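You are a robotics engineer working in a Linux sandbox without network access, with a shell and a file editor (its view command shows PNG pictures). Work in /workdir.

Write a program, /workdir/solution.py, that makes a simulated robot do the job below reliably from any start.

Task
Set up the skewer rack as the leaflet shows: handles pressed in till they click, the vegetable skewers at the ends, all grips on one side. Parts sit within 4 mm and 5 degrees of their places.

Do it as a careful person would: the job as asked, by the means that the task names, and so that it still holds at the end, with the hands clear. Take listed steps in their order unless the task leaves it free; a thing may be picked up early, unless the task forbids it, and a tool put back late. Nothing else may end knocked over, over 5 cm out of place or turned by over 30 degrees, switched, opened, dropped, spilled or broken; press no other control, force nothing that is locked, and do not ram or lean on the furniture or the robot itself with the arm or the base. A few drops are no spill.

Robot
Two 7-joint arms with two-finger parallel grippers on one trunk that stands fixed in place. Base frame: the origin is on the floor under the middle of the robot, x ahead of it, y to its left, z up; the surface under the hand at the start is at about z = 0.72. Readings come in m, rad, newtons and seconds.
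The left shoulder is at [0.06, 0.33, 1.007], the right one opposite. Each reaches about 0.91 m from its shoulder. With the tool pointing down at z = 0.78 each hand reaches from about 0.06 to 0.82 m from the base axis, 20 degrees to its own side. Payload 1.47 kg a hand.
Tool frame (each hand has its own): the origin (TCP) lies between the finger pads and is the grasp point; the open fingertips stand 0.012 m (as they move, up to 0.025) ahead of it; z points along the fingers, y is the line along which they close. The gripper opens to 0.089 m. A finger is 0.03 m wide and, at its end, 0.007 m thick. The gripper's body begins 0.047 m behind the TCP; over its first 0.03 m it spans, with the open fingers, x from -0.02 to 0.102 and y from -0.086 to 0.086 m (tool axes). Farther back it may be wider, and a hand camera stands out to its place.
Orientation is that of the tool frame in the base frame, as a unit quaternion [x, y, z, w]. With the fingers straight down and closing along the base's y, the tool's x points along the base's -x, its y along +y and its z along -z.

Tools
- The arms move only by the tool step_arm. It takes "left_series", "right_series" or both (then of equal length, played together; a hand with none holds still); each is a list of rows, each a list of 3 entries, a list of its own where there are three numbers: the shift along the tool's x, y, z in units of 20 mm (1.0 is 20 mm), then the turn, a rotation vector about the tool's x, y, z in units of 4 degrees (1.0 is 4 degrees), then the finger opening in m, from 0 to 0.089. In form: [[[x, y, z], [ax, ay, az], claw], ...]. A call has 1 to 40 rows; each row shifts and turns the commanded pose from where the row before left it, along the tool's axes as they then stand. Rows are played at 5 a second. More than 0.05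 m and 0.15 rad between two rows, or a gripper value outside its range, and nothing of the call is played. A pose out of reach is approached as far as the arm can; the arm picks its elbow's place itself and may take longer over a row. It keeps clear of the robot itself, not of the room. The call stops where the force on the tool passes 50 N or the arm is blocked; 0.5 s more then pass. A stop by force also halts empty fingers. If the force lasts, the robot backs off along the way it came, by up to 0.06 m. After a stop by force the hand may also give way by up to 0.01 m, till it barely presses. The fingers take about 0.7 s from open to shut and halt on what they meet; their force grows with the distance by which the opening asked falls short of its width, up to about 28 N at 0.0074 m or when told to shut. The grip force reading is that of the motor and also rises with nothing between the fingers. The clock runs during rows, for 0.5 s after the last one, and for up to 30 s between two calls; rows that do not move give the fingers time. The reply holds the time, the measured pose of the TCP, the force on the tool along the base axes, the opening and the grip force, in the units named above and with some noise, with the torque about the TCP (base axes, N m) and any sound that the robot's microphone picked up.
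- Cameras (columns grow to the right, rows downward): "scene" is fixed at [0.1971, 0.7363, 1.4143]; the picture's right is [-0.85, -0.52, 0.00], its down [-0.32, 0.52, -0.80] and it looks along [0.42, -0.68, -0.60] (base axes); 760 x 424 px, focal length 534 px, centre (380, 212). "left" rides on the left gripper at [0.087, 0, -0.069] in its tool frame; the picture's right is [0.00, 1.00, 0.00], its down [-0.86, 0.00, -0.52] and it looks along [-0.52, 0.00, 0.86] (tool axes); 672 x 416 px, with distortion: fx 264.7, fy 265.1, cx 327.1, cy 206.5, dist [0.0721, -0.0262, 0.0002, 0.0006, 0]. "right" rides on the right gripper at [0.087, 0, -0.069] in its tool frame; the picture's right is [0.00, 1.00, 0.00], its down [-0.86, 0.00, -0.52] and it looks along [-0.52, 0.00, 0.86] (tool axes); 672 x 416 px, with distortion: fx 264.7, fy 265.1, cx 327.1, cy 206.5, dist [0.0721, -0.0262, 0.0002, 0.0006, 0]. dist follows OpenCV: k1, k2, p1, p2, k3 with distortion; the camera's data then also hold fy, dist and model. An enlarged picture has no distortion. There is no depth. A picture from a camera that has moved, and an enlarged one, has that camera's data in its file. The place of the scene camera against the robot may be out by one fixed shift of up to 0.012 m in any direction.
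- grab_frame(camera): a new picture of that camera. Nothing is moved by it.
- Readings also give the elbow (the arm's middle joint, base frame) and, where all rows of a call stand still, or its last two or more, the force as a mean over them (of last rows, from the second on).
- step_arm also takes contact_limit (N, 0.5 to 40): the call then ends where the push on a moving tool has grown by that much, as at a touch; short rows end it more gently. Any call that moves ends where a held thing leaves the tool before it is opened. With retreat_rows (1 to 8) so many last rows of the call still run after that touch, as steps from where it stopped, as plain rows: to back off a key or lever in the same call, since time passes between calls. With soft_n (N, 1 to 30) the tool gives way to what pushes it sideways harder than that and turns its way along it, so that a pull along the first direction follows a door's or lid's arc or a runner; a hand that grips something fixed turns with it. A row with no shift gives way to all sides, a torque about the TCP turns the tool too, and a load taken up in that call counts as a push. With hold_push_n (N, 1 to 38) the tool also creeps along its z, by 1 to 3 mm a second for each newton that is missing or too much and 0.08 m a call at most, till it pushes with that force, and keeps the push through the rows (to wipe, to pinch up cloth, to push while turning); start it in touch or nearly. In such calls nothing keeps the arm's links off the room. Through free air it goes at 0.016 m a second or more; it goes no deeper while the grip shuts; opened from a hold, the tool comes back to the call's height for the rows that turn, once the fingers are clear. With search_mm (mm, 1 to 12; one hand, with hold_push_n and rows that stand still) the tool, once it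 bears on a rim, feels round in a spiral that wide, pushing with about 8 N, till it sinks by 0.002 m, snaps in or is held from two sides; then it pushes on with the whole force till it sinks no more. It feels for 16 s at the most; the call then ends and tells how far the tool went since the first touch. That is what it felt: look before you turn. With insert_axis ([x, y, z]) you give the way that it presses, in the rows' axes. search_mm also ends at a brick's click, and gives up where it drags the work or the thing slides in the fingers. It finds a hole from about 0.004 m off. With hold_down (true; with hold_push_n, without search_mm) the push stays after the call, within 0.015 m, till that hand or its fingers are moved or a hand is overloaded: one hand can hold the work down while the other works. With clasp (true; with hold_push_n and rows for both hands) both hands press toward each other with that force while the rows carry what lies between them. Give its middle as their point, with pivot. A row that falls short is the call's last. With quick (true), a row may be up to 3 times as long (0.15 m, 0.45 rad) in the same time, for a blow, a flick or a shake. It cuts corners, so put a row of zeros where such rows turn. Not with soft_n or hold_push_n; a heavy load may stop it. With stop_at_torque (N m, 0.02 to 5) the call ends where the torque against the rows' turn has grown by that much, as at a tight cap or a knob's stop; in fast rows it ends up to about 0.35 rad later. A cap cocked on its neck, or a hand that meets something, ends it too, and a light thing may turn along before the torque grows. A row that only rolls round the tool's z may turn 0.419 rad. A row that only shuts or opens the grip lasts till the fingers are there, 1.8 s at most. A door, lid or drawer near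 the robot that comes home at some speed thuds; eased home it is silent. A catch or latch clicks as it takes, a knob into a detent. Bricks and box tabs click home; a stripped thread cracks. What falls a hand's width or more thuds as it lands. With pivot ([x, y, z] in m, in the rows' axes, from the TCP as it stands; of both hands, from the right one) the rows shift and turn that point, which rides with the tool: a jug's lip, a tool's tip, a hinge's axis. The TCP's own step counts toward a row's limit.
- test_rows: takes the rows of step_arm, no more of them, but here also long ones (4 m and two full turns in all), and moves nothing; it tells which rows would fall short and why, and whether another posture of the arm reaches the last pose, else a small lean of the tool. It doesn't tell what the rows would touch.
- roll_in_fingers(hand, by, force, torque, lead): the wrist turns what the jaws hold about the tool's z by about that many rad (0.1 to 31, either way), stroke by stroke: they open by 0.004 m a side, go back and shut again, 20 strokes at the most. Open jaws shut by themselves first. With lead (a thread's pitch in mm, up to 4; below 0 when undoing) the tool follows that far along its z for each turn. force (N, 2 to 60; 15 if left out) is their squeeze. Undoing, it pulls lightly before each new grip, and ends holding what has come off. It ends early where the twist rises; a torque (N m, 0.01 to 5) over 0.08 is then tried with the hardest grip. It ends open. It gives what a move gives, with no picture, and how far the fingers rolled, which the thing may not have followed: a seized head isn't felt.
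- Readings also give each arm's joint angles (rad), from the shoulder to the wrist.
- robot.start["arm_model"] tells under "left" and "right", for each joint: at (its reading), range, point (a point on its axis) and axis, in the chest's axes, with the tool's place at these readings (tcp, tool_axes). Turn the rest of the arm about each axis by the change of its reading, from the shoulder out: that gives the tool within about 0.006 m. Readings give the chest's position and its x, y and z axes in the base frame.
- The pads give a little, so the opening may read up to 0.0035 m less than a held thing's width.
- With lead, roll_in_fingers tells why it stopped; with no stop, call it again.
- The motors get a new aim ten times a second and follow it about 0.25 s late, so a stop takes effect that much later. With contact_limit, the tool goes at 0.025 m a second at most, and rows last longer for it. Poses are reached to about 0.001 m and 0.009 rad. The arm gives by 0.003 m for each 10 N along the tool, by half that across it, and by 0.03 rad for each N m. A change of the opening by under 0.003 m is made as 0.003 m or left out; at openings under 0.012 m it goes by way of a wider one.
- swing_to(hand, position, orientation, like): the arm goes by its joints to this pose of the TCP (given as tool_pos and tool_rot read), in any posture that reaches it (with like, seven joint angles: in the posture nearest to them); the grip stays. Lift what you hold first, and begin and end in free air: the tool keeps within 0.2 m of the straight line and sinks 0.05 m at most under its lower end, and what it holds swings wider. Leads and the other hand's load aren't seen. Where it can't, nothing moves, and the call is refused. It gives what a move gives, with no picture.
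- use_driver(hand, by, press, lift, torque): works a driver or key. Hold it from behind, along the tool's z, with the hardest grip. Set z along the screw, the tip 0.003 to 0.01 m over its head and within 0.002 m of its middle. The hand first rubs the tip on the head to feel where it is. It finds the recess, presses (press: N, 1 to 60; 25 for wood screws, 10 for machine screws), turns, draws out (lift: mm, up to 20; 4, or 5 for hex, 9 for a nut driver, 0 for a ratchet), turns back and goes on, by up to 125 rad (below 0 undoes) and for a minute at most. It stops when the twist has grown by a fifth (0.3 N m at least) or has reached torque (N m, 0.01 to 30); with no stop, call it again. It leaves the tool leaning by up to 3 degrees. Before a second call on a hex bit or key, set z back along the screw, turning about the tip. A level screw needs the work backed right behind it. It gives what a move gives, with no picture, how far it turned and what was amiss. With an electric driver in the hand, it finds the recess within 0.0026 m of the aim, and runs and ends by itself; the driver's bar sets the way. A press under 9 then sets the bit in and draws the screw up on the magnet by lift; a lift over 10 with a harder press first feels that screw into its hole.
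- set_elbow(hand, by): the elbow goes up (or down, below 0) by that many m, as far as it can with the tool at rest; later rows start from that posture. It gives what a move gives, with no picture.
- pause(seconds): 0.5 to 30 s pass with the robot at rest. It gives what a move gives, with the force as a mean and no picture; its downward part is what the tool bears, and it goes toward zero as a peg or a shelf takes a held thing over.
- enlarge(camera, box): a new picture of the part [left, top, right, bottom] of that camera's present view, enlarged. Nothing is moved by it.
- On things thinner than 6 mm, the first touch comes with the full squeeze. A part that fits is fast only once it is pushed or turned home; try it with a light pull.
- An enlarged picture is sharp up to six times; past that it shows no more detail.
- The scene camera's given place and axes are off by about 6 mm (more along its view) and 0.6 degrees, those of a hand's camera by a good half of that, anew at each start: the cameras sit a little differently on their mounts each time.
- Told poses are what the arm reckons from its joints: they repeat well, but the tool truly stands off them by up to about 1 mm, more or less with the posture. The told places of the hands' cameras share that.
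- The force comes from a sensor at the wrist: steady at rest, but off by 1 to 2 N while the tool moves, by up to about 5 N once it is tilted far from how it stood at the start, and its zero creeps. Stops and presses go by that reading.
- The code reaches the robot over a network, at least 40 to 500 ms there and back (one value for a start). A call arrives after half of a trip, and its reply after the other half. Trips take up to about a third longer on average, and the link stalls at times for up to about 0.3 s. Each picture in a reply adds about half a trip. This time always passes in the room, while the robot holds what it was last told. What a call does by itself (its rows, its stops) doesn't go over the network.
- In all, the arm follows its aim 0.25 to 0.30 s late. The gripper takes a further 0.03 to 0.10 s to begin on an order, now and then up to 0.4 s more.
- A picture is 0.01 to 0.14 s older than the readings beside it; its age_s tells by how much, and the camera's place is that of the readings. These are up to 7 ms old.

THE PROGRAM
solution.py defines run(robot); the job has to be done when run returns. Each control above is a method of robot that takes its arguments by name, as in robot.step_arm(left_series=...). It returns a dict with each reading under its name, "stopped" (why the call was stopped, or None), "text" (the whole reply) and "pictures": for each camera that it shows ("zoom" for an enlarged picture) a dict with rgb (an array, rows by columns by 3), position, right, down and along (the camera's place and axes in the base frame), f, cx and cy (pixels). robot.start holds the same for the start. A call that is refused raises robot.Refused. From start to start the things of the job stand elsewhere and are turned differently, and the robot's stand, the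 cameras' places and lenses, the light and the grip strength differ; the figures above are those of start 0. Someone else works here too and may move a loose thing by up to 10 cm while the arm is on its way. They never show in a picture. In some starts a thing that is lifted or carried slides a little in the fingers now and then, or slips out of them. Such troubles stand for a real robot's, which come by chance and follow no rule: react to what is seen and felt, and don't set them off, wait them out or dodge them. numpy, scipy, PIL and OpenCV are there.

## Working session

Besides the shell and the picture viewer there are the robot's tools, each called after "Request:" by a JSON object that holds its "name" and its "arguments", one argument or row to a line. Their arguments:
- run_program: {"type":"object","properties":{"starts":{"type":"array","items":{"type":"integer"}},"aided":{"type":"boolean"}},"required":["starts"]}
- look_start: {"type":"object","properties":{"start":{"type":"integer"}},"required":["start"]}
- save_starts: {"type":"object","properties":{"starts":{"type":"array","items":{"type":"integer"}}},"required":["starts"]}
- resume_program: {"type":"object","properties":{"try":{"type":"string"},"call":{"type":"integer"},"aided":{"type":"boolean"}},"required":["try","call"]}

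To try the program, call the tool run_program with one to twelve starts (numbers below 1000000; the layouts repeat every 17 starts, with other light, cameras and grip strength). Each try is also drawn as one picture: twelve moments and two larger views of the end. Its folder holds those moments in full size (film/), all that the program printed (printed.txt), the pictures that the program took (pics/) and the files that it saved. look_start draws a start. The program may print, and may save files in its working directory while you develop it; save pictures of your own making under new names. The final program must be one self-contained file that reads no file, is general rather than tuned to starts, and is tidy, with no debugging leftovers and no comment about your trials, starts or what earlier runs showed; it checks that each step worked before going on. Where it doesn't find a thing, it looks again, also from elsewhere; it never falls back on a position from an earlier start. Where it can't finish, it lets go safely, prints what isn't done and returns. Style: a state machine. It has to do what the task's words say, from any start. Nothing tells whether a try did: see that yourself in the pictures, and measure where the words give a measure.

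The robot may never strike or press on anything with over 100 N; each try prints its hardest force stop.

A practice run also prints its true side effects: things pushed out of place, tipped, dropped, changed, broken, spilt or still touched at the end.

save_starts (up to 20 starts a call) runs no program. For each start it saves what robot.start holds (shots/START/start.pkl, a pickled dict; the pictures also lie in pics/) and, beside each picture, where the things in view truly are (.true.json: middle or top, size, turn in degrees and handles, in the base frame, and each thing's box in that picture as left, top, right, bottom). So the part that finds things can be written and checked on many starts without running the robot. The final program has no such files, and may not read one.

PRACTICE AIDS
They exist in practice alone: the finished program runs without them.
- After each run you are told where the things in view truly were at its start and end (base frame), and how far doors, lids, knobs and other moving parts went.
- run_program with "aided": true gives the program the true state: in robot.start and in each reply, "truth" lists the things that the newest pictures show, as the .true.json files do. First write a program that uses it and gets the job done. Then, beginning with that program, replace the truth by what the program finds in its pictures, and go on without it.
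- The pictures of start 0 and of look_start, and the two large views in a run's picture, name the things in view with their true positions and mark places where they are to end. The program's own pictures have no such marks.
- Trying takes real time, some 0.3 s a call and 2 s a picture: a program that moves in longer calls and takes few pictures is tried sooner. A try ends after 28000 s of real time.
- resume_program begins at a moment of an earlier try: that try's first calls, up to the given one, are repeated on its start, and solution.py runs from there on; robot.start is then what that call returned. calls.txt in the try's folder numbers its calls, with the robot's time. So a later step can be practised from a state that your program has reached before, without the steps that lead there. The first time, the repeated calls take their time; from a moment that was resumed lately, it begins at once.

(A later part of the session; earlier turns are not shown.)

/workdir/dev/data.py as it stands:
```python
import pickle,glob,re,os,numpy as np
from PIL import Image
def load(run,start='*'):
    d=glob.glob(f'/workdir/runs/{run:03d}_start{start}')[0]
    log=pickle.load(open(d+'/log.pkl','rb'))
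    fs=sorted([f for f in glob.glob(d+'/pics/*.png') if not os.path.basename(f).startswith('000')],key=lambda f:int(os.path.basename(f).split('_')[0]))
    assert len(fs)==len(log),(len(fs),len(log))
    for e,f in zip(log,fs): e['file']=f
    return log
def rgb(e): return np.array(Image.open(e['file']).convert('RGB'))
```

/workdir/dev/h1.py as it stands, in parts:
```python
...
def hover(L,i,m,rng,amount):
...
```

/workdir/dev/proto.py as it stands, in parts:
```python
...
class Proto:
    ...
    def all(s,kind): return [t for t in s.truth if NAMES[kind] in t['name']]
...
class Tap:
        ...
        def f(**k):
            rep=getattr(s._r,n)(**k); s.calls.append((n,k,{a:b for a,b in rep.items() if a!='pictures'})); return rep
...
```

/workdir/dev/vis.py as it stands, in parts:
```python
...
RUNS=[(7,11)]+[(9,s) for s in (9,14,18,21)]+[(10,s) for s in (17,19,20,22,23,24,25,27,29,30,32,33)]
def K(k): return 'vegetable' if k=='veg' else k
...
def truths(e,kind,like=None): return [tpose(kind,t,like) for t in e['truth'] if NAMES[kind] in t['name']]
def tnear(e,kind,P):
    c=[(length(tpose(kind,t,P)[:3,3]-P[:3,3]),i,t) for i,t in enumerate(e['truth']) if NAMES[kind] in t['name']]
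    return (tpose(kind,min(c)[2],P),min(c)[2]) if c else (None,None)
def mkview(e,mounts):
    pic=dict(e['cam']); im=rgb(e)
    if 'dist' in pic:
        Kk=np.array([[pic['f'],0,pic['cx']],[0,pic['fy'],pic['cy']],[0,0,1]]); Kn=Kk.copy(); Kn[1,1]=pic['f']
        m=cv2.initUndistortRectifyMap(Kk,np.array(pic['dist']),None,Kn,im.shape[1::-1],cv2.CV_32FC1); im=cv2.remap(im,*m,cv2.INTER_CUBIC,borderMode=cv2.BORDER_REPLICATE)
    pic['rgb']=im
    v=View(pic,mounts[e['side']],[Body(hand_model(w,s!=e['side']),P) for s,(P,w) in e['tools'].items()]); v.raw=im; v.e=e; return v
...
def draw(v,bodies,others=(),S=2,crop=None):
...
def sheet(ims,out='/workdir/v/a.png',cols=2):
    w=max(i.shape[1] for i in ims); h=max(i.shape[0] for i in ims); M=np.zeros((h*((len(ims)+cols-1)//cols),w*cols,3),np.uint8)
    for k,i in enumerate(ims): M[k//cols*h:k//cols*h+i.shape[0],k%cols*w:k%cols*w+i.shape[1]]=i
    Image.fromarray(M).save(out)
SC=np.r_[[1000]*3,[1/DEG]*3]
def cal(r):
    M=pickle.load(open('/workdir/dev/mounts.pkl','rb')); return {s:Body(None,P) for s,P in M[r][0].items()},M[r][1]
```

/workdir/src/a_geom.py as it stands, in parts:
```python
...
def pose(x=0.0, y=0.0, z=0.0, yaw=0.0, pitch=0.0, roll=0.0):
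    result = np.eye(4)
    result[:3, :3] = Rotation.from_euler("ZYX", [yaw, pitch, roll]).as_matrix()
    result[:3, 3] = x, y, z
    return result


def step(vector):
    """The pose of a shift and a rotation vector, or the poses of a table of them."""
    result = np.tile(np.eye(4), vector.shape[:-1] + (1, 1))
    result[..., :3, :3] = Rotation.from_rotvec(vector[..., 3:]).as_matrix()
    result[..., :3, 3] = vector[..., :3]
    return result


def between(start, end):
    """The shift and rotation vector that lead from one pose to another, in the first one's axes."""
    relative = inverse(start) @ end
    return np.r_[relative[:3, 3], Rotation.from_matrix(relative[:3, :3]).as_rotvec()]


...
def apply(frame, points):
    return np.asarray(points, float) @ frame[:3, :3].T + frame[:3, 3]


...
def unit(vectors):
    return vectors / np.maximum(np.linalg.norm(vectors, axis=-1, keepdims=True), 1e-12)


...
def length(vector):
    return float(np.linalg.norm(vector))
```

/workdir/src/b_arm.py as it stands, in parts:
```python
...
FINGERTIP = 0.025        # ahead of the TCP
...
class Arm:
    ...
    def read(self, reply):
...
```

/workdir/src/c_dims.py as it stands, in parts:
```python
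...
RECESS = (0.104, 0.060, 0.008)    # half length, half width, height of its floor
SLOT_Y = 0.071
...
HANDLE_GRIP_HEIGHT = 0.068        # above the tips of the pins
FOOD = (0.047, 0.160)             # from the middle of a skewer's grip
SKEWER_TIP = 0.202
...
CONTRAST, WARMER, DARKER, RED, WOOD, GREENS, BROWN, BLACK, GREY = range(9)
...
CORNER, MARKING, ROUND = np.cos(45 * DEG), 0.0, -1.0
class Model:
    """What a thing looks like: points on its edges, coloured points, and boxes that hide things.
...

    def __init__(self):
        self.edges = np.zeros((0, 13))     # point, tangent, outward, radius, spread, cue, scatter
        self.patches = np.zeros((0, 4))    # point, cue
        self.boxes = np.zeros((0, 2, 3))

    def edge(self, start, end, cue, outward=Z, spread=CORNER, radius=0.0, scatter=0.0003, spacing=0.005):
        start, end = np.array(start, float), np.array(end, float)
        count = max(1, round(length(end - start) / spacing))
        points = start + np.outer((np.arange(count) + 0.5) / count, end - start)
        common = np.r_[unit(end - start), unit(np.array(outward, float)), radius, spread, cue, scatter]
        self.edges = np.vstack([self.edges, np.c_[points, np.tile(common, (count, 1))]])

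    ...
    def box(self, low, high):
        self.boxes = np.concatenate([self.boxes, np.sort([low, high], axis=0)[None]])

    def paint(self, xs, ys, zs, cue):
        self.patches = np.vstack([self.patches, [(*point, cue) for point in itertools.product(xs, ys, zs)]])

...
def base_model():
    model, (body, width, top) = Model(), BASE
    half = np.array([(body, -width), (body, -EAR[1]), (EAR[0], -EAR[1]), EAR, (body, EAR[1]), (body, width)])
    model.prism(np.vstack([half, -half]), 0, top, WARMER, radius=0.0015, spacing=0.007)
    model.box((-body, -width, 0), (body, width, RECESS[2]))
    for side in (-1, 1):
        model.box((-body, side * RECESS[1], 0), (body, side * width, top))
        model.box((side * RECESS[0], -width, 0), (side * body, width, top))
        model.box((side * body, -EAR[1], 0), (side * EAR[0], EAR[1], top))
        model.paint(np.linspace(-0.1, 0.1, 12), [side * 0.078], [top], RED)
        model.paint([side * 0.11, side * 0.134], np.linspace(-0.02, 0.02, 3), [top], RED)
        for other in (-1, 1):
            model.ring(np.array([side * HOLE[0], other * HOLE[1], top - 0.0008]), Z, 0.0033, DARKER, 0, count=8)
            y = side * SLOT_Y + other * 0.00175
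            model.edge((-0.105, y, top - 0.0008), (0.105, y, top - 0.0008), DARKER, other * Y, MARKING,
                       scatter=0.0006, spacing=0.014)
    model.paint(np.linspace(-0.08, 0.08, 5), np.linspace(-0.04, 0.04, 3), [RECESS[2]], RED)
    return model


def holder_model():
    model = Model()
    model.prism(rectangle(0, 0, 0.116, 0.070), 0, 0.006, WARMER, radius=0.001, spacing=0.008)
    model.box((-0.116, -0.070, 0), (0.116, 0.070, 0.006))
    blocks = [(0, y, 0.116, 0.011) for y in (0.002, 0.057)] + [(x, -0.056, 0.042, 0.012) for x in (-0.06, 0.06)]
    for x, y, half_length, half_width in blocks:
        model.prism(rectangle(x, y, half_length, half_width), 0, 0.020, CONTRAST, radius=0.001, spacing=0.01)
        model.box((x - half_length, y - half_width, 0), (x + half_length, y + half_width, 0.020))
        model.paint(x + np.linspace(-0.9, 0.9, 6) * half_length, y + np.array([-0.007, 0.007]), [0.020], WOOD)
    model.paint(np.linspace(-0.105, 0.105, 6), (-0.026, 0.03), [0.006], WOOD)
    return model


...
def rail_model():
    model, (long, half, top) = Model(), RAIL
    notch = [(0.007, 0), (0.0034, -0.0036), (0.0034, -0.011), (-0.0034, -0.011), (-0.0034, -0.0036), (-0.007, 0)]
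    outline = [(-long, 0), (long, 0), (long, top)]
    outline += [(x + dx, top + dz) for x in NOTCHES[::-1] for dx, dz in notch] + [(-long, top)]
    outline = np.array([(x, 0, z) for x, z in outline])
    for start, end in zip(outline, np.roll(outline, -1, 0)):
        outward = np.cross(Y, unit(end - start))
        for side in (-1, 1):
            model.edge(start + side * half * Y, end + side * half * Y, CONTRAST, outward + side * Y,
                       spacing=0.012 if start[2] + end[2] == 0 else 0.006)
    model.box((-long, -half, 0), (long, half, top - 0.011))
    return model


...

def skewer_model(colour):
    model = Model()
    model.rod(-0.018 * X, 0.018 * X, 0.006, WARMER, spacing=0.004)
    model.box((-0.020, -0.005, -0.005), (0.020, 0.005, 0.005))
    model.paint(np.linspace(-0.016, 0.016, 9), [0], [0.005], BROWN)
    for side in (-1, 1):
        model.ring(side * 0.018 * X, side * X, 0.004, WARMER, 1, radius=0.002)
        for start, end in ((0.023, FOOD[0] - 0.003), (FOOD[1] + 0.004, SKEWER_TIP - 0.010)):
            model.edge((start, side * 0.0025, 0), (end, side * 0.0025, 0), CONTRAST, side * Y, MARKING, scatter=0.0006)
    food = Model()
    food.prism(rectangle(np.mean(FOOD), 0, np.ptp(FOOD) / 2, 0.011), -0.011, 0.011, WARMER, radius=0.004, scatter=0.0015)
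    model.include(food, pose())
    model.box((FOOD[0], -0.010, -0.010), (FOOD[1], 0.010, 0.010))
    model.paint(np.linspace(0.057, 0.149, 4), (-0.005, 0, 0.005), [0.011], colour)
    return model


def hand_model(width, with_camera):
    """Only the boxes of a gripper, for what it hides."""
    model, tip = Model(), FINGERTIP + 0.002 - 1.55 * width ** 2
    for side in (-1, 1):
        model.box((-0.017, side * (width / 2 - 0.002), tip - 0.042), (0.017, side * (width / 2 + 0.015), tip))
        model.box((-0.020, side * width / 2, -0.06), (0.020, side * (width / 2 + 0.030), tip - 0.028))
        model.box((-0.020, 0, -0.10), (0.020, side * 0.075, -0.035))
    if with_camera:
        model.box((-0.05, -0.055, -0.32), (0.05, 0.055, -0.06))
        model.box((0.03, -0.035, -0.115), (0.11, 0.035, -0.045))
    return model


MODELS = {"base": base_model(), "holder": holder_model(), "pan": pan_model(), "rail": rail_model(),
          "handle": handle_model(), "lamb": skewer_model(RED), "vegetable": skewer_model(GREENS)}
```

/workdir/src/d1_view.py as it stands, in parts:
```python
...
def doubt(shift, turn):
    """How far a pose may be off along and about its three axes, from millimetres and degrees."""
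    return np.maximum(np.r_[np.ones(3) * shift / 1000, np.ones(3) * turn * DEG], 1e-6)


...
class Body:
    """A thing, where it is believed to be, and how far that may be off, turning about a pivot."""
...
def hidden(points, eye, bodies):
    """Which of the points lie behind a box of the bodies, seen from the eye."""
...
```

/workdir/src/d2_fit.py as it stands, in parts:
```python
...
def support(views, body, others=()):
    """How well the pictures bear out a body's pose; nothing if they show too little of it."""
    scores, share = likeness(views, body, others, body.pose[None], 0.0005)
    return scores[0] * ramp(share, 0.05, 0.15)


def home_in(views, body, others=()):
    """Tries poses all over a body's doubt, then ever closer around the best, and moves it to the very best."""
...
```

```bash
cd /workdir && python - <<'E'
s=open('src/c_dims.py').read()
old=s[s.index("        for side in (-1, 1):\n            model.edge(start + side * half * Y"):s.index("    model.box((-long, -half, 0)")]
new='''        for face in (-half * Y, half * Y):
            if outward[2] > 0.5:
                model.edge(start + face, end + face, CONTRAST, face, MARKING, spacing=0.007)
            else:
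                model.edge(start + face, end + face, CONTRAST, outward + unit(face), spacing=0.004 + 0.016 * abs(outward[2]))
'''
open('src/c_dims.py','w').write(s.replace(old,new))
E
cd dev && python h1.py rail,lamb,vegetable && cat > h2.py <<'E'
from h1 import *
ims=[]
for a in sys.argv[1:]:
    run,st,i=map(int,a.split(',')); r=(run,st); L=load(*r); m,B=cal(r)
    V,base,part,others=hover(L,i,m,np.random.default_rng(0),0)
    ims+=[draw(v,[base,part],others,S=1.35) for v in V]
sheet(ims)
E
python h2.py 9,9,27 10,19,37 10,20,43
```

```text
rail 34  dc xyz, dtilt | base xyz yaw | repeat gap | sup side own base | vs nominal
   0 [-1.46 -1.   -2.01 -0.25 -0.9  -1.12 -0.4  -0.54  0.19  0.6   0.57  0.51 -1.75 -0.39 -2.9  -0.32 -0.77 -0.27]
   10 [-0.86 -0.75 -1.27  0.11 -0.51 -0.74 -0.2  -0.3   0.25  0.67  0.66  0.62 -1.16 -0.29 -1.57 -0.19 -0.47 -0.18]
   50 [-0.32  0.04 -0.46  0.32 -0.03  0.25 -0.01  0.02  0.38  0.72  0.75  0.68 -0.34 -0.08 -0.5   0.08 -0.06  0.02]
   90 [0.4  0.93 0.26 0.54 0.7  0.83 0.12 0.28 1.78 0.78 0.82 0.74 0.41 0.33 0.17 0.26 0.28 0.15]
   100 [1.22 1.14 0.53 0.64 1.19 1.21 0.2  0.37 3.3  0.81 0.85 0.79 1.91 0.48 0.51 0.4  0.3  0.26]
lamb 68  dc xyz, dtilt | base xyz yaw | repeat gap | sup side own base | vs nominal
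   0 [-2.15 -1.96 -9.44 -3.85 -1.08 -0.73 -0.28 -0.42  1.19  0.25  0.23  0.28 -1.68 -0.13 -1.74 -0.71 -3.18 -0.49]
   10 [-1.1  -0.9  -2.59 -0.2  -0.58 -0.27 -0.13 -0.2   1.72  0.41  0.34  0.37 -0.94 -0.1  -0.75 -0.27 -0.95 -0.36]
   50 [ 0.16 -0.17  0.49  0.41  0.26  0.16 -0.04  0.02  2.67  0.56  0.43  0.54  0.21 -0.05  0.02  0.07 -0.05 -0.09]
   90 [0.92 0.48 2.67 2.65 1.2  1.04 0.06 0.28 4.04 0.7  0.55 0.62 0.91 0.05 0.62 0.36 1.64 0.17]
   100 [ 1.54  1.03  4.4   5.21  2.26  1.65  0.17  0.41 15.36  0.73  0.66  0.66  1.65  0.11  1.03  0.64  5.21  0.35]
vegetable 34  dc xyz, dtilt | base xyz yaw | repeat gap | sup side own base | vs nominal
   0 [-1.6  -1.65 -3.8  -0.95 -1.37 -0.92 -0.11 -0.33  2.17  0.29  0.24  0.23 -1.11 -0.12 -1.42 -0.53 -1.05 -0.51]
   10 [-0.61 -0.89 -1.05 -0.62 -0.85 -0.59 -0.08 -0.23  2.64  0.38  0.3   0.31 -0.81 -0.1  -0.74 -0.19 -0.58 -0.43]
   50 [ 0.2  -0.36  0.1   0.33  0.3   0.05 -0.03 -0.01  4.41  0.58  0.38  0.54  0.19 -0.07 -0.23  0.15 -0.07 -0.28]
   90 [1.21 0.46 1.19 0.84 1.02 0.74 0.05 0.28 7.53 0.7  0.5  0.66 0.85 0.04 0.61 0.4  0.54 0.12]
   100 [ 1.97  0.56  2.36  1.6   1.3   1.17  0.1   0.36 24.82  0.74  0.57  0.72  1.31  0.08  1.03  0.66  1.69  0.27]
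((7, 11), 45, 'lamb', array([0.19, 0.02, 0.8 ]), np.float64(0.5), 0, array([-0.62,  0.23, -0.87, -3.6 , -0.05, -0.35]))
((7, 11), 51, 'lamb', array([0.9 , 0.02, 0.61]), np.float64(0.8), 0, array([ 1.01, -0.14,  0.1 , -0.02, -0.23,  0.47]))
((7, 11), 57, 'lamb', array([ 0.1 , -0.75,  4.4 ]), np.float64(3.2), 0, array([ 0.59, -0.06, -0.14,  0.49, -0.24,  0.45]))
((7, 11), 63, 'lamb', array([-0.27, -0.09, -5.15]), np.float64(3.5), 0, array([ 0.05,  0.33, -2.72, -2.71, -0.77, -0.68]))
((7, 11), 69, 'vegetable', array([ 0.62, -0.78,  0.36]), np.float64(0.7), 1, array([-3.2 ,  0.02, -2.64, -0.22, -0.27, -0.42]))
((7, 11), 75, 'vegetable', array([-0.01, -1.19, -0.02]), np.float64(0.9), 1, array([ 0.97, -0.08, -0.09,  6.02,  1.45, -0.95]))
((9, 9), 27, 'rail', array([-0.48,  0.47,  0.41]), np.float64(0.2), 0, array([ 1.33, -0.52, -0.99, -0.41, -1.05, -0.09]))
((9, 9), 45, 'lamb', array([ 0.72,  0.93, -0.71]), np.float64(0.3), 0, array([-1.71,  0.12, -0.99, -3.29, -0.18, -0.27]))
((9, 9), 51, 'lamb', array([ 0.32,  0.46, -1.32]), np.float64(0.3), 0, array([ 0.03, -0.07, -0.12,  0.04, -0.24,  0.35]))
((9, 9), 57, 'lamb', array([0.23, 0.28, 0.21]), np.float64(0.4), 0, array([ 1.36, -0.1 ,  0.21,  0.45, -0.2 ,  0.28]))
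((9, 9), 63, 'lamb', array([ 0.49,  0.27, -0.39]), np.float64(0.5), 0, array([ 1.86, -0.19, -0.35, -2.57,  0.28, -0.23]))
((9, 9), 69, 'vegetable', array([-0.23,  0.51, -1.11]), np.float64(0.5), 0, array([-2.7 , -0.13, -1.87, -0.15, -0.27, -0.26]))
((9, 9), 75, 'vegetable', array([0.86, 0.4 , 0.23]), np.float64(0.6), 0, array([ 0.04, -0.13, -0.58,  6.61,  0.31, -0.98]))
((9, 14), 45, 'lamb', array([-0.01,  0.04,  0.22]), np.float64(0.6), 0, array([-0.51,  0.36, -0.63, -3.28, -0.28, -0.26]))
```

View /workdir/v/a.png

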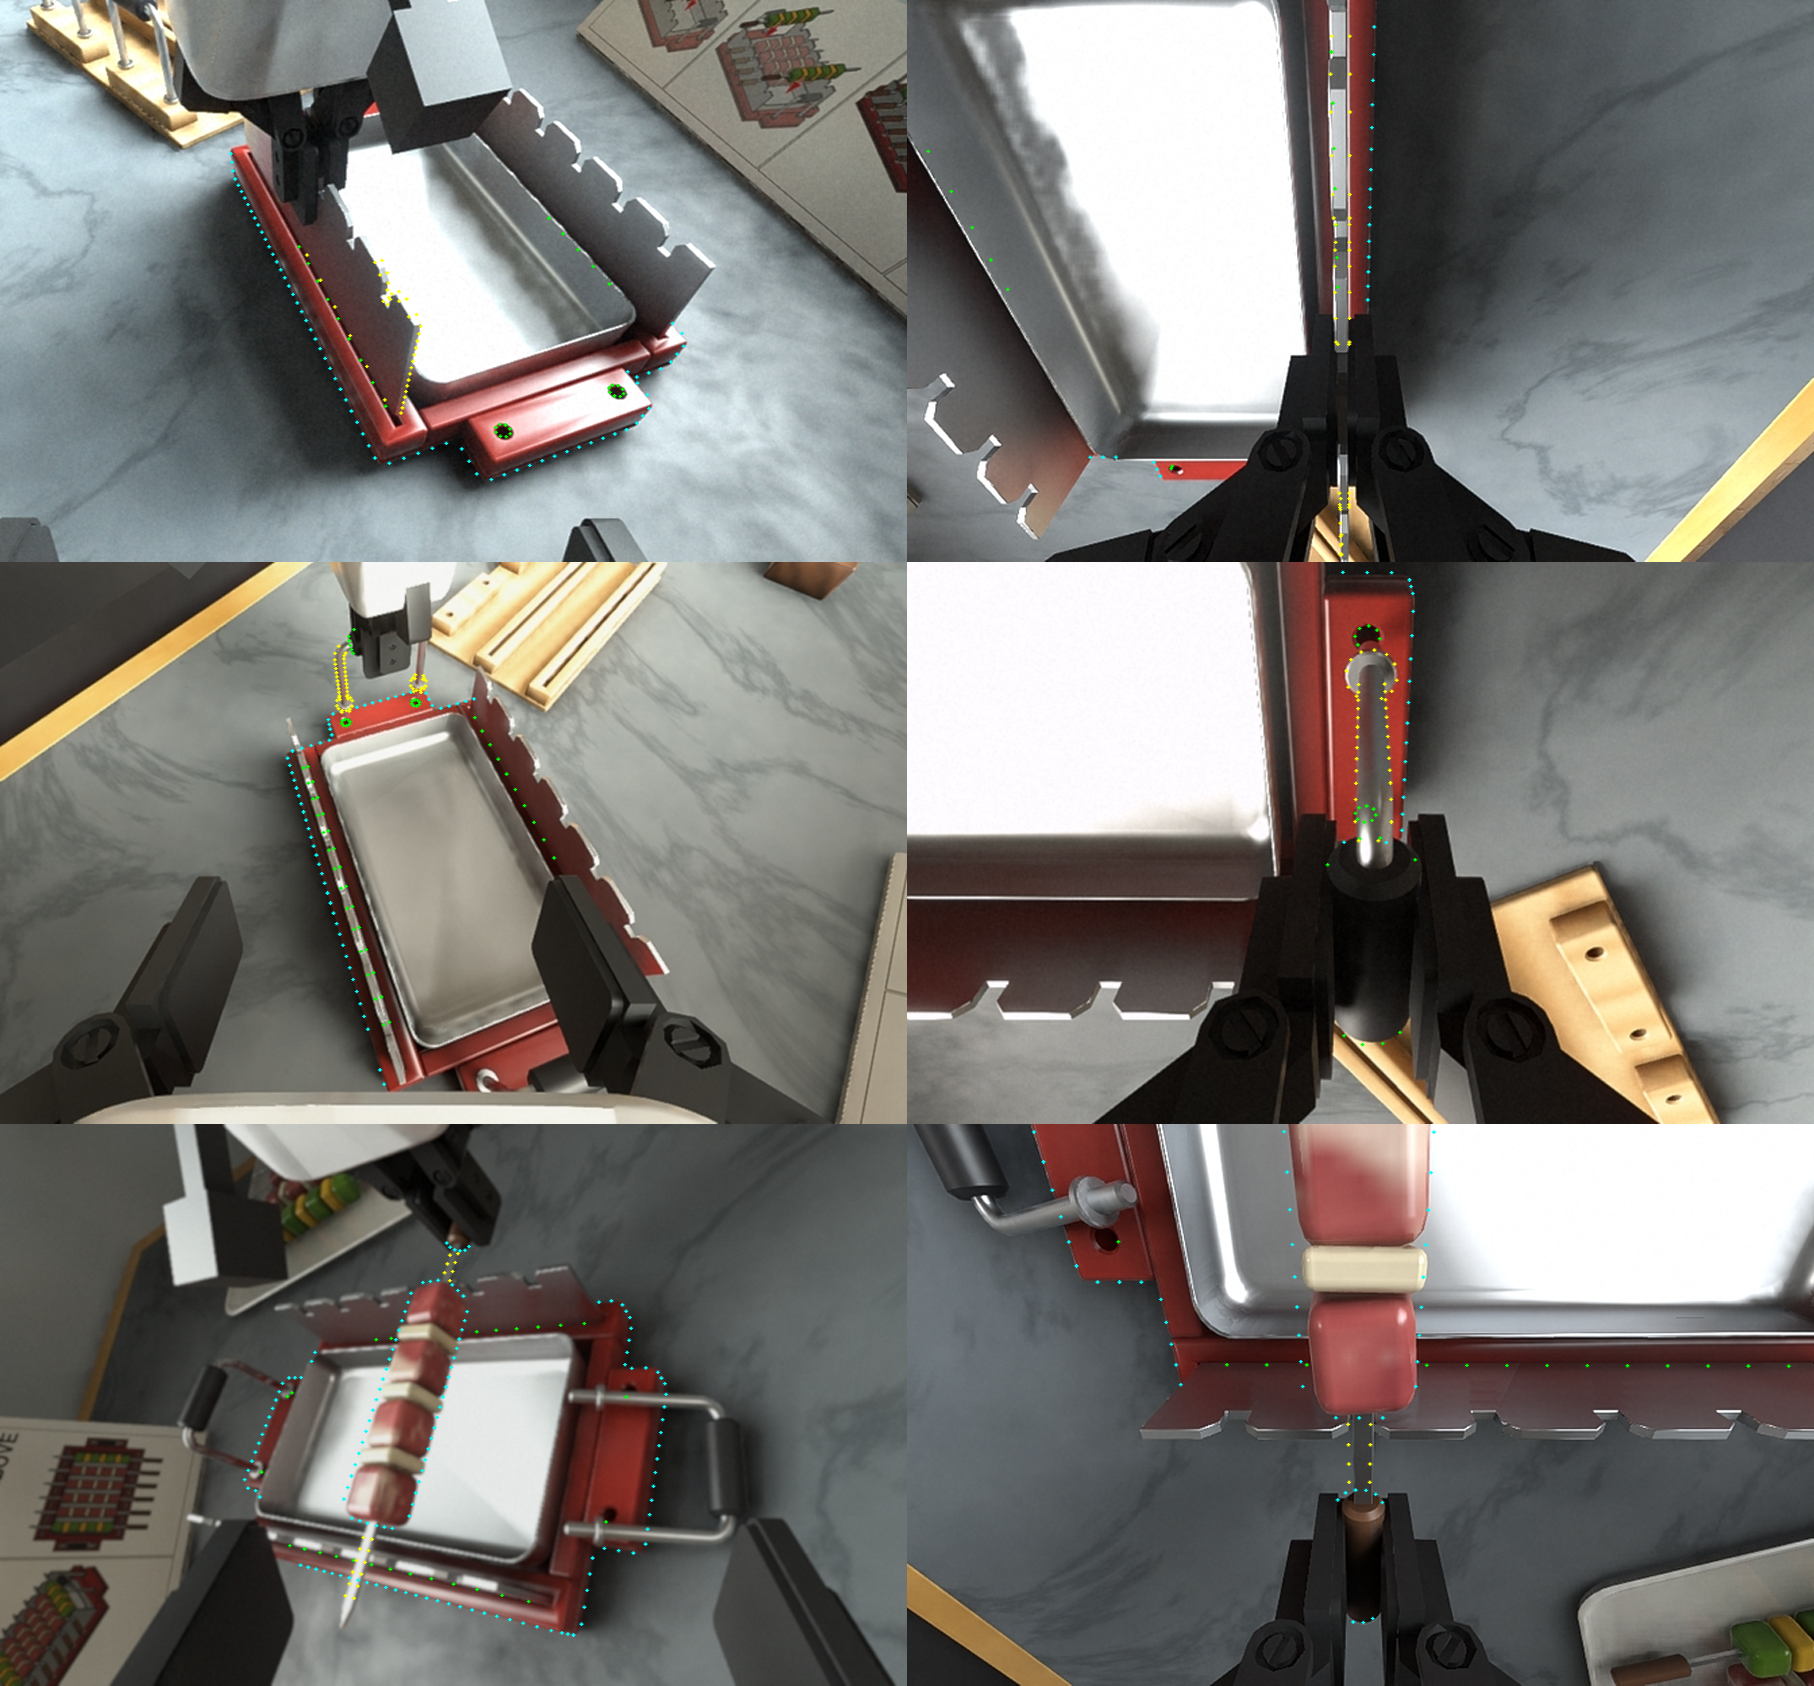

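```bash
cd /workdir && python - <<'E'
s=open('src/c_dims.py').read()
a=s.index("            y = side * SLOT_Y + other"); b=s.index("    model.paint(np.linspace(-0.08, 0.08, 5), np.linspace(-0.04, 0.04, 3), [RECESS[2]], RED)")
s=s[:a]+s[b:]
s=s.replace("FOOD = (0.047, 0.160) ","FOOD = (0.049, 0.160) ").replace("def skewer_model(colour):","def skewer_model(colour, pitch, slice_width):")
s=s.replace("    model.paint(np.linspace(0.057, 0.149, 4), (-0.005, 0, 0.005), [0.011], colour)\n",'''    model.paint(np.mean(FOOD) + pitch * np.arange(-1.5, 2), (-0.005, 0, 0.005), [0.010], colour)
    for index, side, (face, along) in itertools.product((-1, 0, 1), (-1, 1), ((Y, Z), (-Y, Z), (Z, Y), (-Z, Y))):
        middle = (np.mean(FOOD) + index * pitch + side * slice_width / 2) * X + 0.0097 * face
        model.edge(middle - 0.007 * along, middle + 0.007 * along, CONTRAST, X, MARKING, scatter=0.001, spacing=0.007)
''')
s=s.replace('"lamb": skewer_model(RED), "vegetable": skewer_model(GREENS)}','"lamb": skewer_model(RED, 0.030, 0.0075),\n          "vegetable": skewer_model(GREENS, 0.031, 0.012)}')
open('src/c_dims.py','w').write(s)
E
cd dev && python h1.py lamb,vegetable | head -12 && cat > h3.py <<'E'
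from vis import *
ims=[]
for a in sys.argv[1:]:
    run,st,i=map(int,a.split(',')); r=(run,st); L=load(*r); m,B=cal(r); v=mkview(L[i],m); im=v.raw.copy()
    u,w=np.meshgrid(np.arange(672),np.arange(416)); d=np.dstack([(u-v.centre[0])/v.focal,(w-v.centre[1])/v.focal,np.ones(u.shape)]).reshape(-1,3)
    mk=hidden(apply(v.pose,d*0.6),v.pose[:3,3],v.hands).reshape(416,672).astype(np.uint8)
    im=(np.clip((im/255.)**.7,0,1)*255).astype(np.uint8); cv2.drawContours(im,cv2.findContours(mk,cv2.RETR_LIST,cv2.CHAIN_APPROX_NONE)[0],-1,(0,255,0),1); ims.append(im)
sheet(ims,cols=3)
E
python h3.py 9,9,27 10,19,37 10,20,43 9,9,28 10,19,38 10,17,44 10,17,15 10,17,21 10,17,45
```

```text
lamb 68  dc xyz, dtilt | base xyz yaw | repeat gap | sup side own base | vs nominal
   0 [-1.6  -1.73 -9.52 -3.93 -1.1  -1.6  -0.26 -0.41  0.58  0.32  0.26  0.44 -1.75 -0.17 -1.57 -0.52 -2.15 -0.5 ]
   10 [-0.75 -0.96 -1.38 -0.1  -0.58 -0.52 -0.12 -0.22  0.86  0.47  0.38  0.54 -0.87 -0.11 -0.75 -0.28 -0.7  -0.39]
   50 [-0.13 -0.19  0.56  0.41  0.28  0.19 -0.03  0.01  1.82  0.62  0.45  0.71  0.01 -0.04  0.04  0.05 -0.03 -0.11]
   90 [0.54 0.43 1.65 1.38 1.19 0.96 0.08 0.24 2.8  0.73 0.57 0.79 0.61 0.05 0.76 0.34 0.64 0.17]
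   100 [ 0.99  1.11  3.62  5.06  2.19  1.65  0.19  0.4  10.79  0.78  0.66  0.84  1.54  0.13  1.83  0.52  5.06  0.39]
vegetable 34  dc xyz, dtilt | base xyz yaw | repeat gap | sup side own base | vs nominal
   0 [-1.2  -1.74 -2.78 -0.95 -1.34 -1.03 -0.13 -0.33  1.06  0.34  0.32  0.35 -1.14 -0.15 -1.45 -0.52 -1.02 -0.56]
   10 [-1.01 -1.06 -0.96 -0.53 -0.86 -0.66 -0.08 -0.22  1.69  0.45  0.35  0.42 -1.02 -0.12 -0.8  -0.2  -0.47 -0.49]
   50 [-0.34 -0.48  0.06  0.3   0.28  0.13 -0.02 -0.01  2.67  0.65  0.41  0.68 -0.41 -0.08  0.01  0.16  0.02 -0.29]
   90 [0.27 0.44 0.98 0.65 0.99 0.9  0.05 0.27 4.24 0.75 0.53 0.8  0.24 0.06 0.62 0.41 0.4  0.15]
   100 [1.51 0.51 1.45 0.9  1.34 1.21 0.1  0.35 4.95 0.79 0.61 0.82 0.56 0.09 1.38 0.7  0.94 0.27]
```

View /workdir/v/a.png

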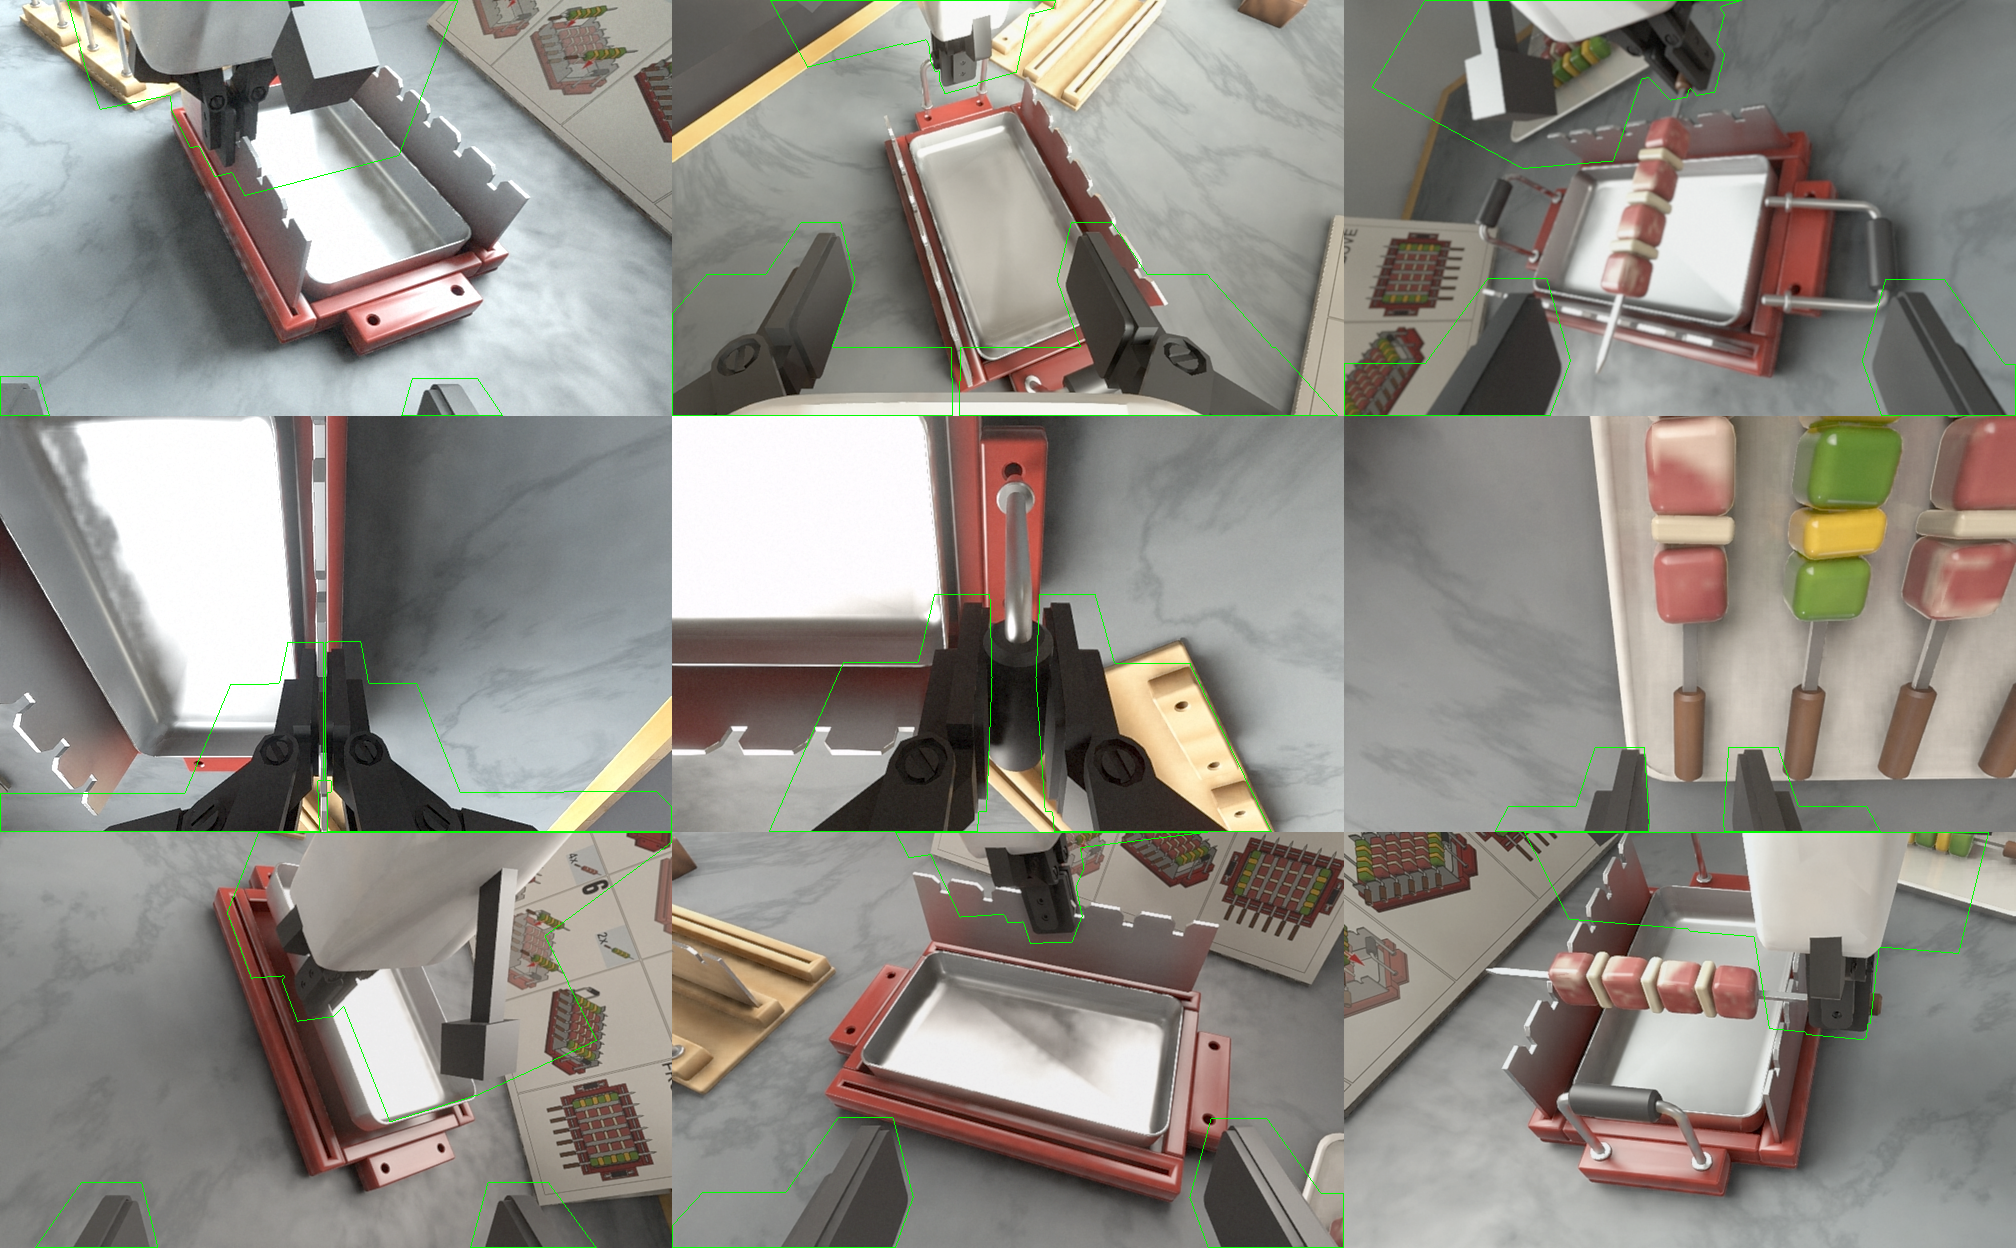

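```bash
cd /workdir && python - <<'E'
s=open('src/c_dims.py').read()
a=s.index("    model, tip = Model(), FINGERTIP + 0.002"); b=s.index("MODELS = {")
s=s[:a]+'''    model, tip = Model(), FINGERTIP + 0.001 - 1.55 * width ** 2
    for side in (-1, 1):
        model.box((-0.017, side * (width / 2 - 0.001), tip - 0.042), (0.017, side * (width / 2 + 0.010), tip))
        model.box((-0.019, side * width / 2, -0.06), (0.019, side * (width / 2 + 0.019), tip - 0.028))
        model.box((-0.020, -side * 0.002, -0.10), (0.020, side * (width / 2 + 0.042), -0.042))
    if with_camera:
        model.box((-0.040, -0.052, -0.32), (0.040, 0.052, -0.06))
        model.box((0.070, -0.021, -0.108), (0.120, 0.021, -0.057))
        model.box((0.030, -0.009, -0.18), (0.110, 0.009, -0.09))
    return model


'''+s[b:]
s=s.replace('''    def __init__(self):
        self.edges''','''    def __init__(self, period=np.pi):
        self.period = period               # of its looks, as it turns on the table
        self.edges''')
s=s.replace('''def holder_model():
    model = Model()''','''def holder_model():
    model = Model(period=2 * np.pi)''').replace('''slice_width):
    model = Model()''','''slice_width):
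    model = Model(period=2 * np.pi)''')
s=s.rstrip('\n')+'''
STOWED = {"rail": [pose(0, y, 0.006) for y in (0.002, 0.057)],       # where the holder keeps its parts
          "handle": [pose(x, -0.056, 0.007) for x in (-0.06, 0.06)]}


'''
open('src/c_dims.py','w').write(s)
E
cd dev && cat > k1.py <<'E'
# support of right and wrong local fits in the pick views
from vis import *
from multiprocessing import Pool
cv2.setNumThreads(1)
NEAR={'pan':doubt((5,5,1),(.5,.5,2)),'rail':doubt((2,2,1),(2,.5,1)),'handle':doubt((2,2,1),(2,.5,1.5)),'lamb':doubt((5,4,2),(.5,1,2)),'holder':doubt((4,4,.5),(.2,.2,1.5))}; NEAR['vegetable']=NEAR['lamb']
def one(r):
    L=load(*r); m,B=cal(r); rng=np.random.default_rng(r[1]); R=[]; H=[P for e in L[:5] for P in truths(e,'holder')][-1]
    for i,e in enumerate(L):
        if e['tag']!='pick40' or L[i-1]['tag']!='pick110': continue
        k=K(e['kind']); T=tnear(e,k,e['part'])[0]; T0=tnear(L[i-1],k,e['part'])[0]
        if T is None or length(T[:3,3]-T0[:3,3])>.003: continue
        V=[mkview(L[i-1],m),mkview(e,m)]; oth=[Body(MODELS['holder'],H)] if k in STOWED else []
        for v in V: v.slip.spread=doubt(.3,.06)
        b=Body(MODELS[k],T@step(rng.normal(size=6)*NEAR[k]*.7),NEAR[k]); s=[]
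        for v in V: home_in([v],b,oth); fit([v],[b],oth,(.002,.001)); s.append(support([v],b,oth))
        fit(V,[b],oth,(.001,.001)); d=between(T,b.pose)*SC; f=[]
        for v in V:
            best=0
            for n in range(3):
                off=np.r_[unit(rng.normal(size=2))*rng.uniform(.025,.1),0,0,0,rng.normal()*.1]
                if n==0: off=np.r_[rng.choice([-1,1])*rng.uniform(.025,.04),0,0,0,0,0]
                c=Body(MODELS[k],T@step(off),NEAR[k]); home_in([v],c,oth); fit([v],[c],oth,(.002,.001))
                if all(length(c.pose[:3,3]-Q[:3,3])>.008 for Q in truths(e,k,T)+truths(L[i-1],k,T)): best=max(best,support([v],c,oth))
            f.append(best)
        R.append((k,np.r_[d,s,f],r,i))
    return R
if __name__=='__main__':
    R=sum(Pool(2).map(one,RUNS),[])
    for k in MODELS:
        a=np.array([x[1] for x in R if x[0]==k])
        if not len(a): continue
        print(k,len(a),'err xyz rpy | true 110 40 | false 110 40')
        for q in (0,10,50,90,100): print('  %3d'%q,np.percentile(a,q,axis=0))
    print([(x[0],x[2],x[3],x[1][:6].round(1).tolist()) for x in R if abs(x[1][:3]).max()>2.5][:12])
E
time python k1.py
```

```text
pan 17 err xyz rpy | true 110 40 | false 110 40
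    0 [-0.87 -1.36 -0.04 -0.85 -0.45 -0.65  0.78  0.67  0.62  0.57]
   10 [-0.52 -1.02  0.28 -0.64 -0.27 -0.56  0.78  0.75  0.63  0.64]
   50 [ 0.58  0.18  0.55 -0.2  -0.04 -0.17  0.82  0.81  0.73  0.7 ]
   90 [1.27 0.73 1.19 0.19 0.26 0.42 0.86 0.84 0.81 0.79]
  100 [1.89 1.08 1.29 0.73 0.43 0.58 0.87 0.85 0.83 0.81]
rail 34 err xyz rpy | true 110 40 | false 110 40
    0 [-3.17 -2.27 -1.17 -2.11 -0.56 -0.72  0.56  0.69  0.37  0.55]
   10 [-1.76 -0.86 -0.48 -0.8  -0.36 -0.41  0.62  0.72  0.47  0.61]
   50 [-0.29  0.17  0.24  0.17 -0.07 -0.18  0.69  0.76  0.71  0.72]
   90 [1.12 0.88 1.23 0.59 0.36 0.24 0.76 0.81 0.84 0.81]
  100 [1.71 1.99 1.56 1.   0.63 0.47 0.8  0.83 0.86 0.85]
handle 34 err xyz rpy | true 110 40 | false 110 40
    0 [-0.9  -3.04 -0.88 -0.52 -0.56 -0.91  0.36  0.64  0.15  0.19]
   10 [-0.36 -0.75 -0.63 -0.36 -0.21 -0.41  0.59  0.73  0.2   0.24]
   50 [ 0.    0.25 -0.09 -0.07  0.06 -0.03  0.73  0.82  0.3   0.4 ]
   90 [0.68 0.84 0.9  0.24 0.47 0.45 0.79 0.86 0.53 0.53]
  100 [1.19 1.15 1.65 3.35 0.83 0.61 0.81 0.87 0.58 0.62]
lamb 68 err xyz rpy | true 110 40 | false 110 40
    0 [-2.65 -2.66 -3.06 -0.85 -1.08 -0.89  0.67  0.72  0.18  0.15]
   10 [-1.77 -1.86 -1.93 -0.41 -0.7  -0.42  0.73  0.74  0.23  0.24]
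   50 [ 0.14 -0.37 -0.76 -0.04 -0.12  0.14  0.75  0.76  0.35  0.34]
   90 [1.29 1.48 0.91 0.39 0.85 0.51 0.77 0.78 0.48 0.46]
  100 [1.72 2.16 2.18 0.49 1.88 0.93 0.78 0.8  0.59 0.6 ]
vegetable 34 err xyz rpy | true 110 40 | false 110 40
    0 [-2.94 -2.21 -2.57 -0.75 -1.52 -0.74  0.76  0.77  0.11  0.  ]
   10 [-2.   -1.58 -2.05 -0.24 -0.77 -0.53  0.78  0.78  0.19  0.11]
   50 [-0.4  -0.5  -1.01  0.19 -0.06  0.    0.79  0.8   0.34  0.29]
   90 [0.81 1.33 0.49 0.64 0.82 0.24 0.8  0.82 0.38 0.39]
  100 [1.36 1.73 0.99 1.01 1.   0.33 0.82 0.84 0.4  0.41]
[('handle', (9, 9), 32, [0.7, -3.0, 0.1, 3.3, 0.3, 0.5]), ('lamb', (9, 14), 56, [0.4, -2.7, 0.9, -0.0, 1.1, 0.4]), ('rail', (10, 20), 18, [-3.2, 0.9, 1.2, 0.8, -0.3, -0.1]), ('vegetable', (10, 20), 66, [-0.4, 0.6, -2.6, -0.2, -1.5, -0.1]), ('lamb', (10, 24), 44, [-1.8, -1.7, -2.6, -0.1, -0.3, 0.3]), ('rail', (10, 27), 24, [-2.8, 0.2, -0.5, 0.2, -0.6, -0.2]), ('vegetable', (10, 27), 72, [-2.9, -1.1, -1.9, 0.8, 0.8, 0.1]), ('lamb', (10, 29), 60, [-0.4, 0.8, -3.1, 0.2, 0.1, -0.4]), ('lamb', (10, 33), 42, [-2.7, -1.5, -1.1, 0.4, 0.3, 0.3])]
real	0m30.343s
user	0m56.146s
sys	0m0.673s
```

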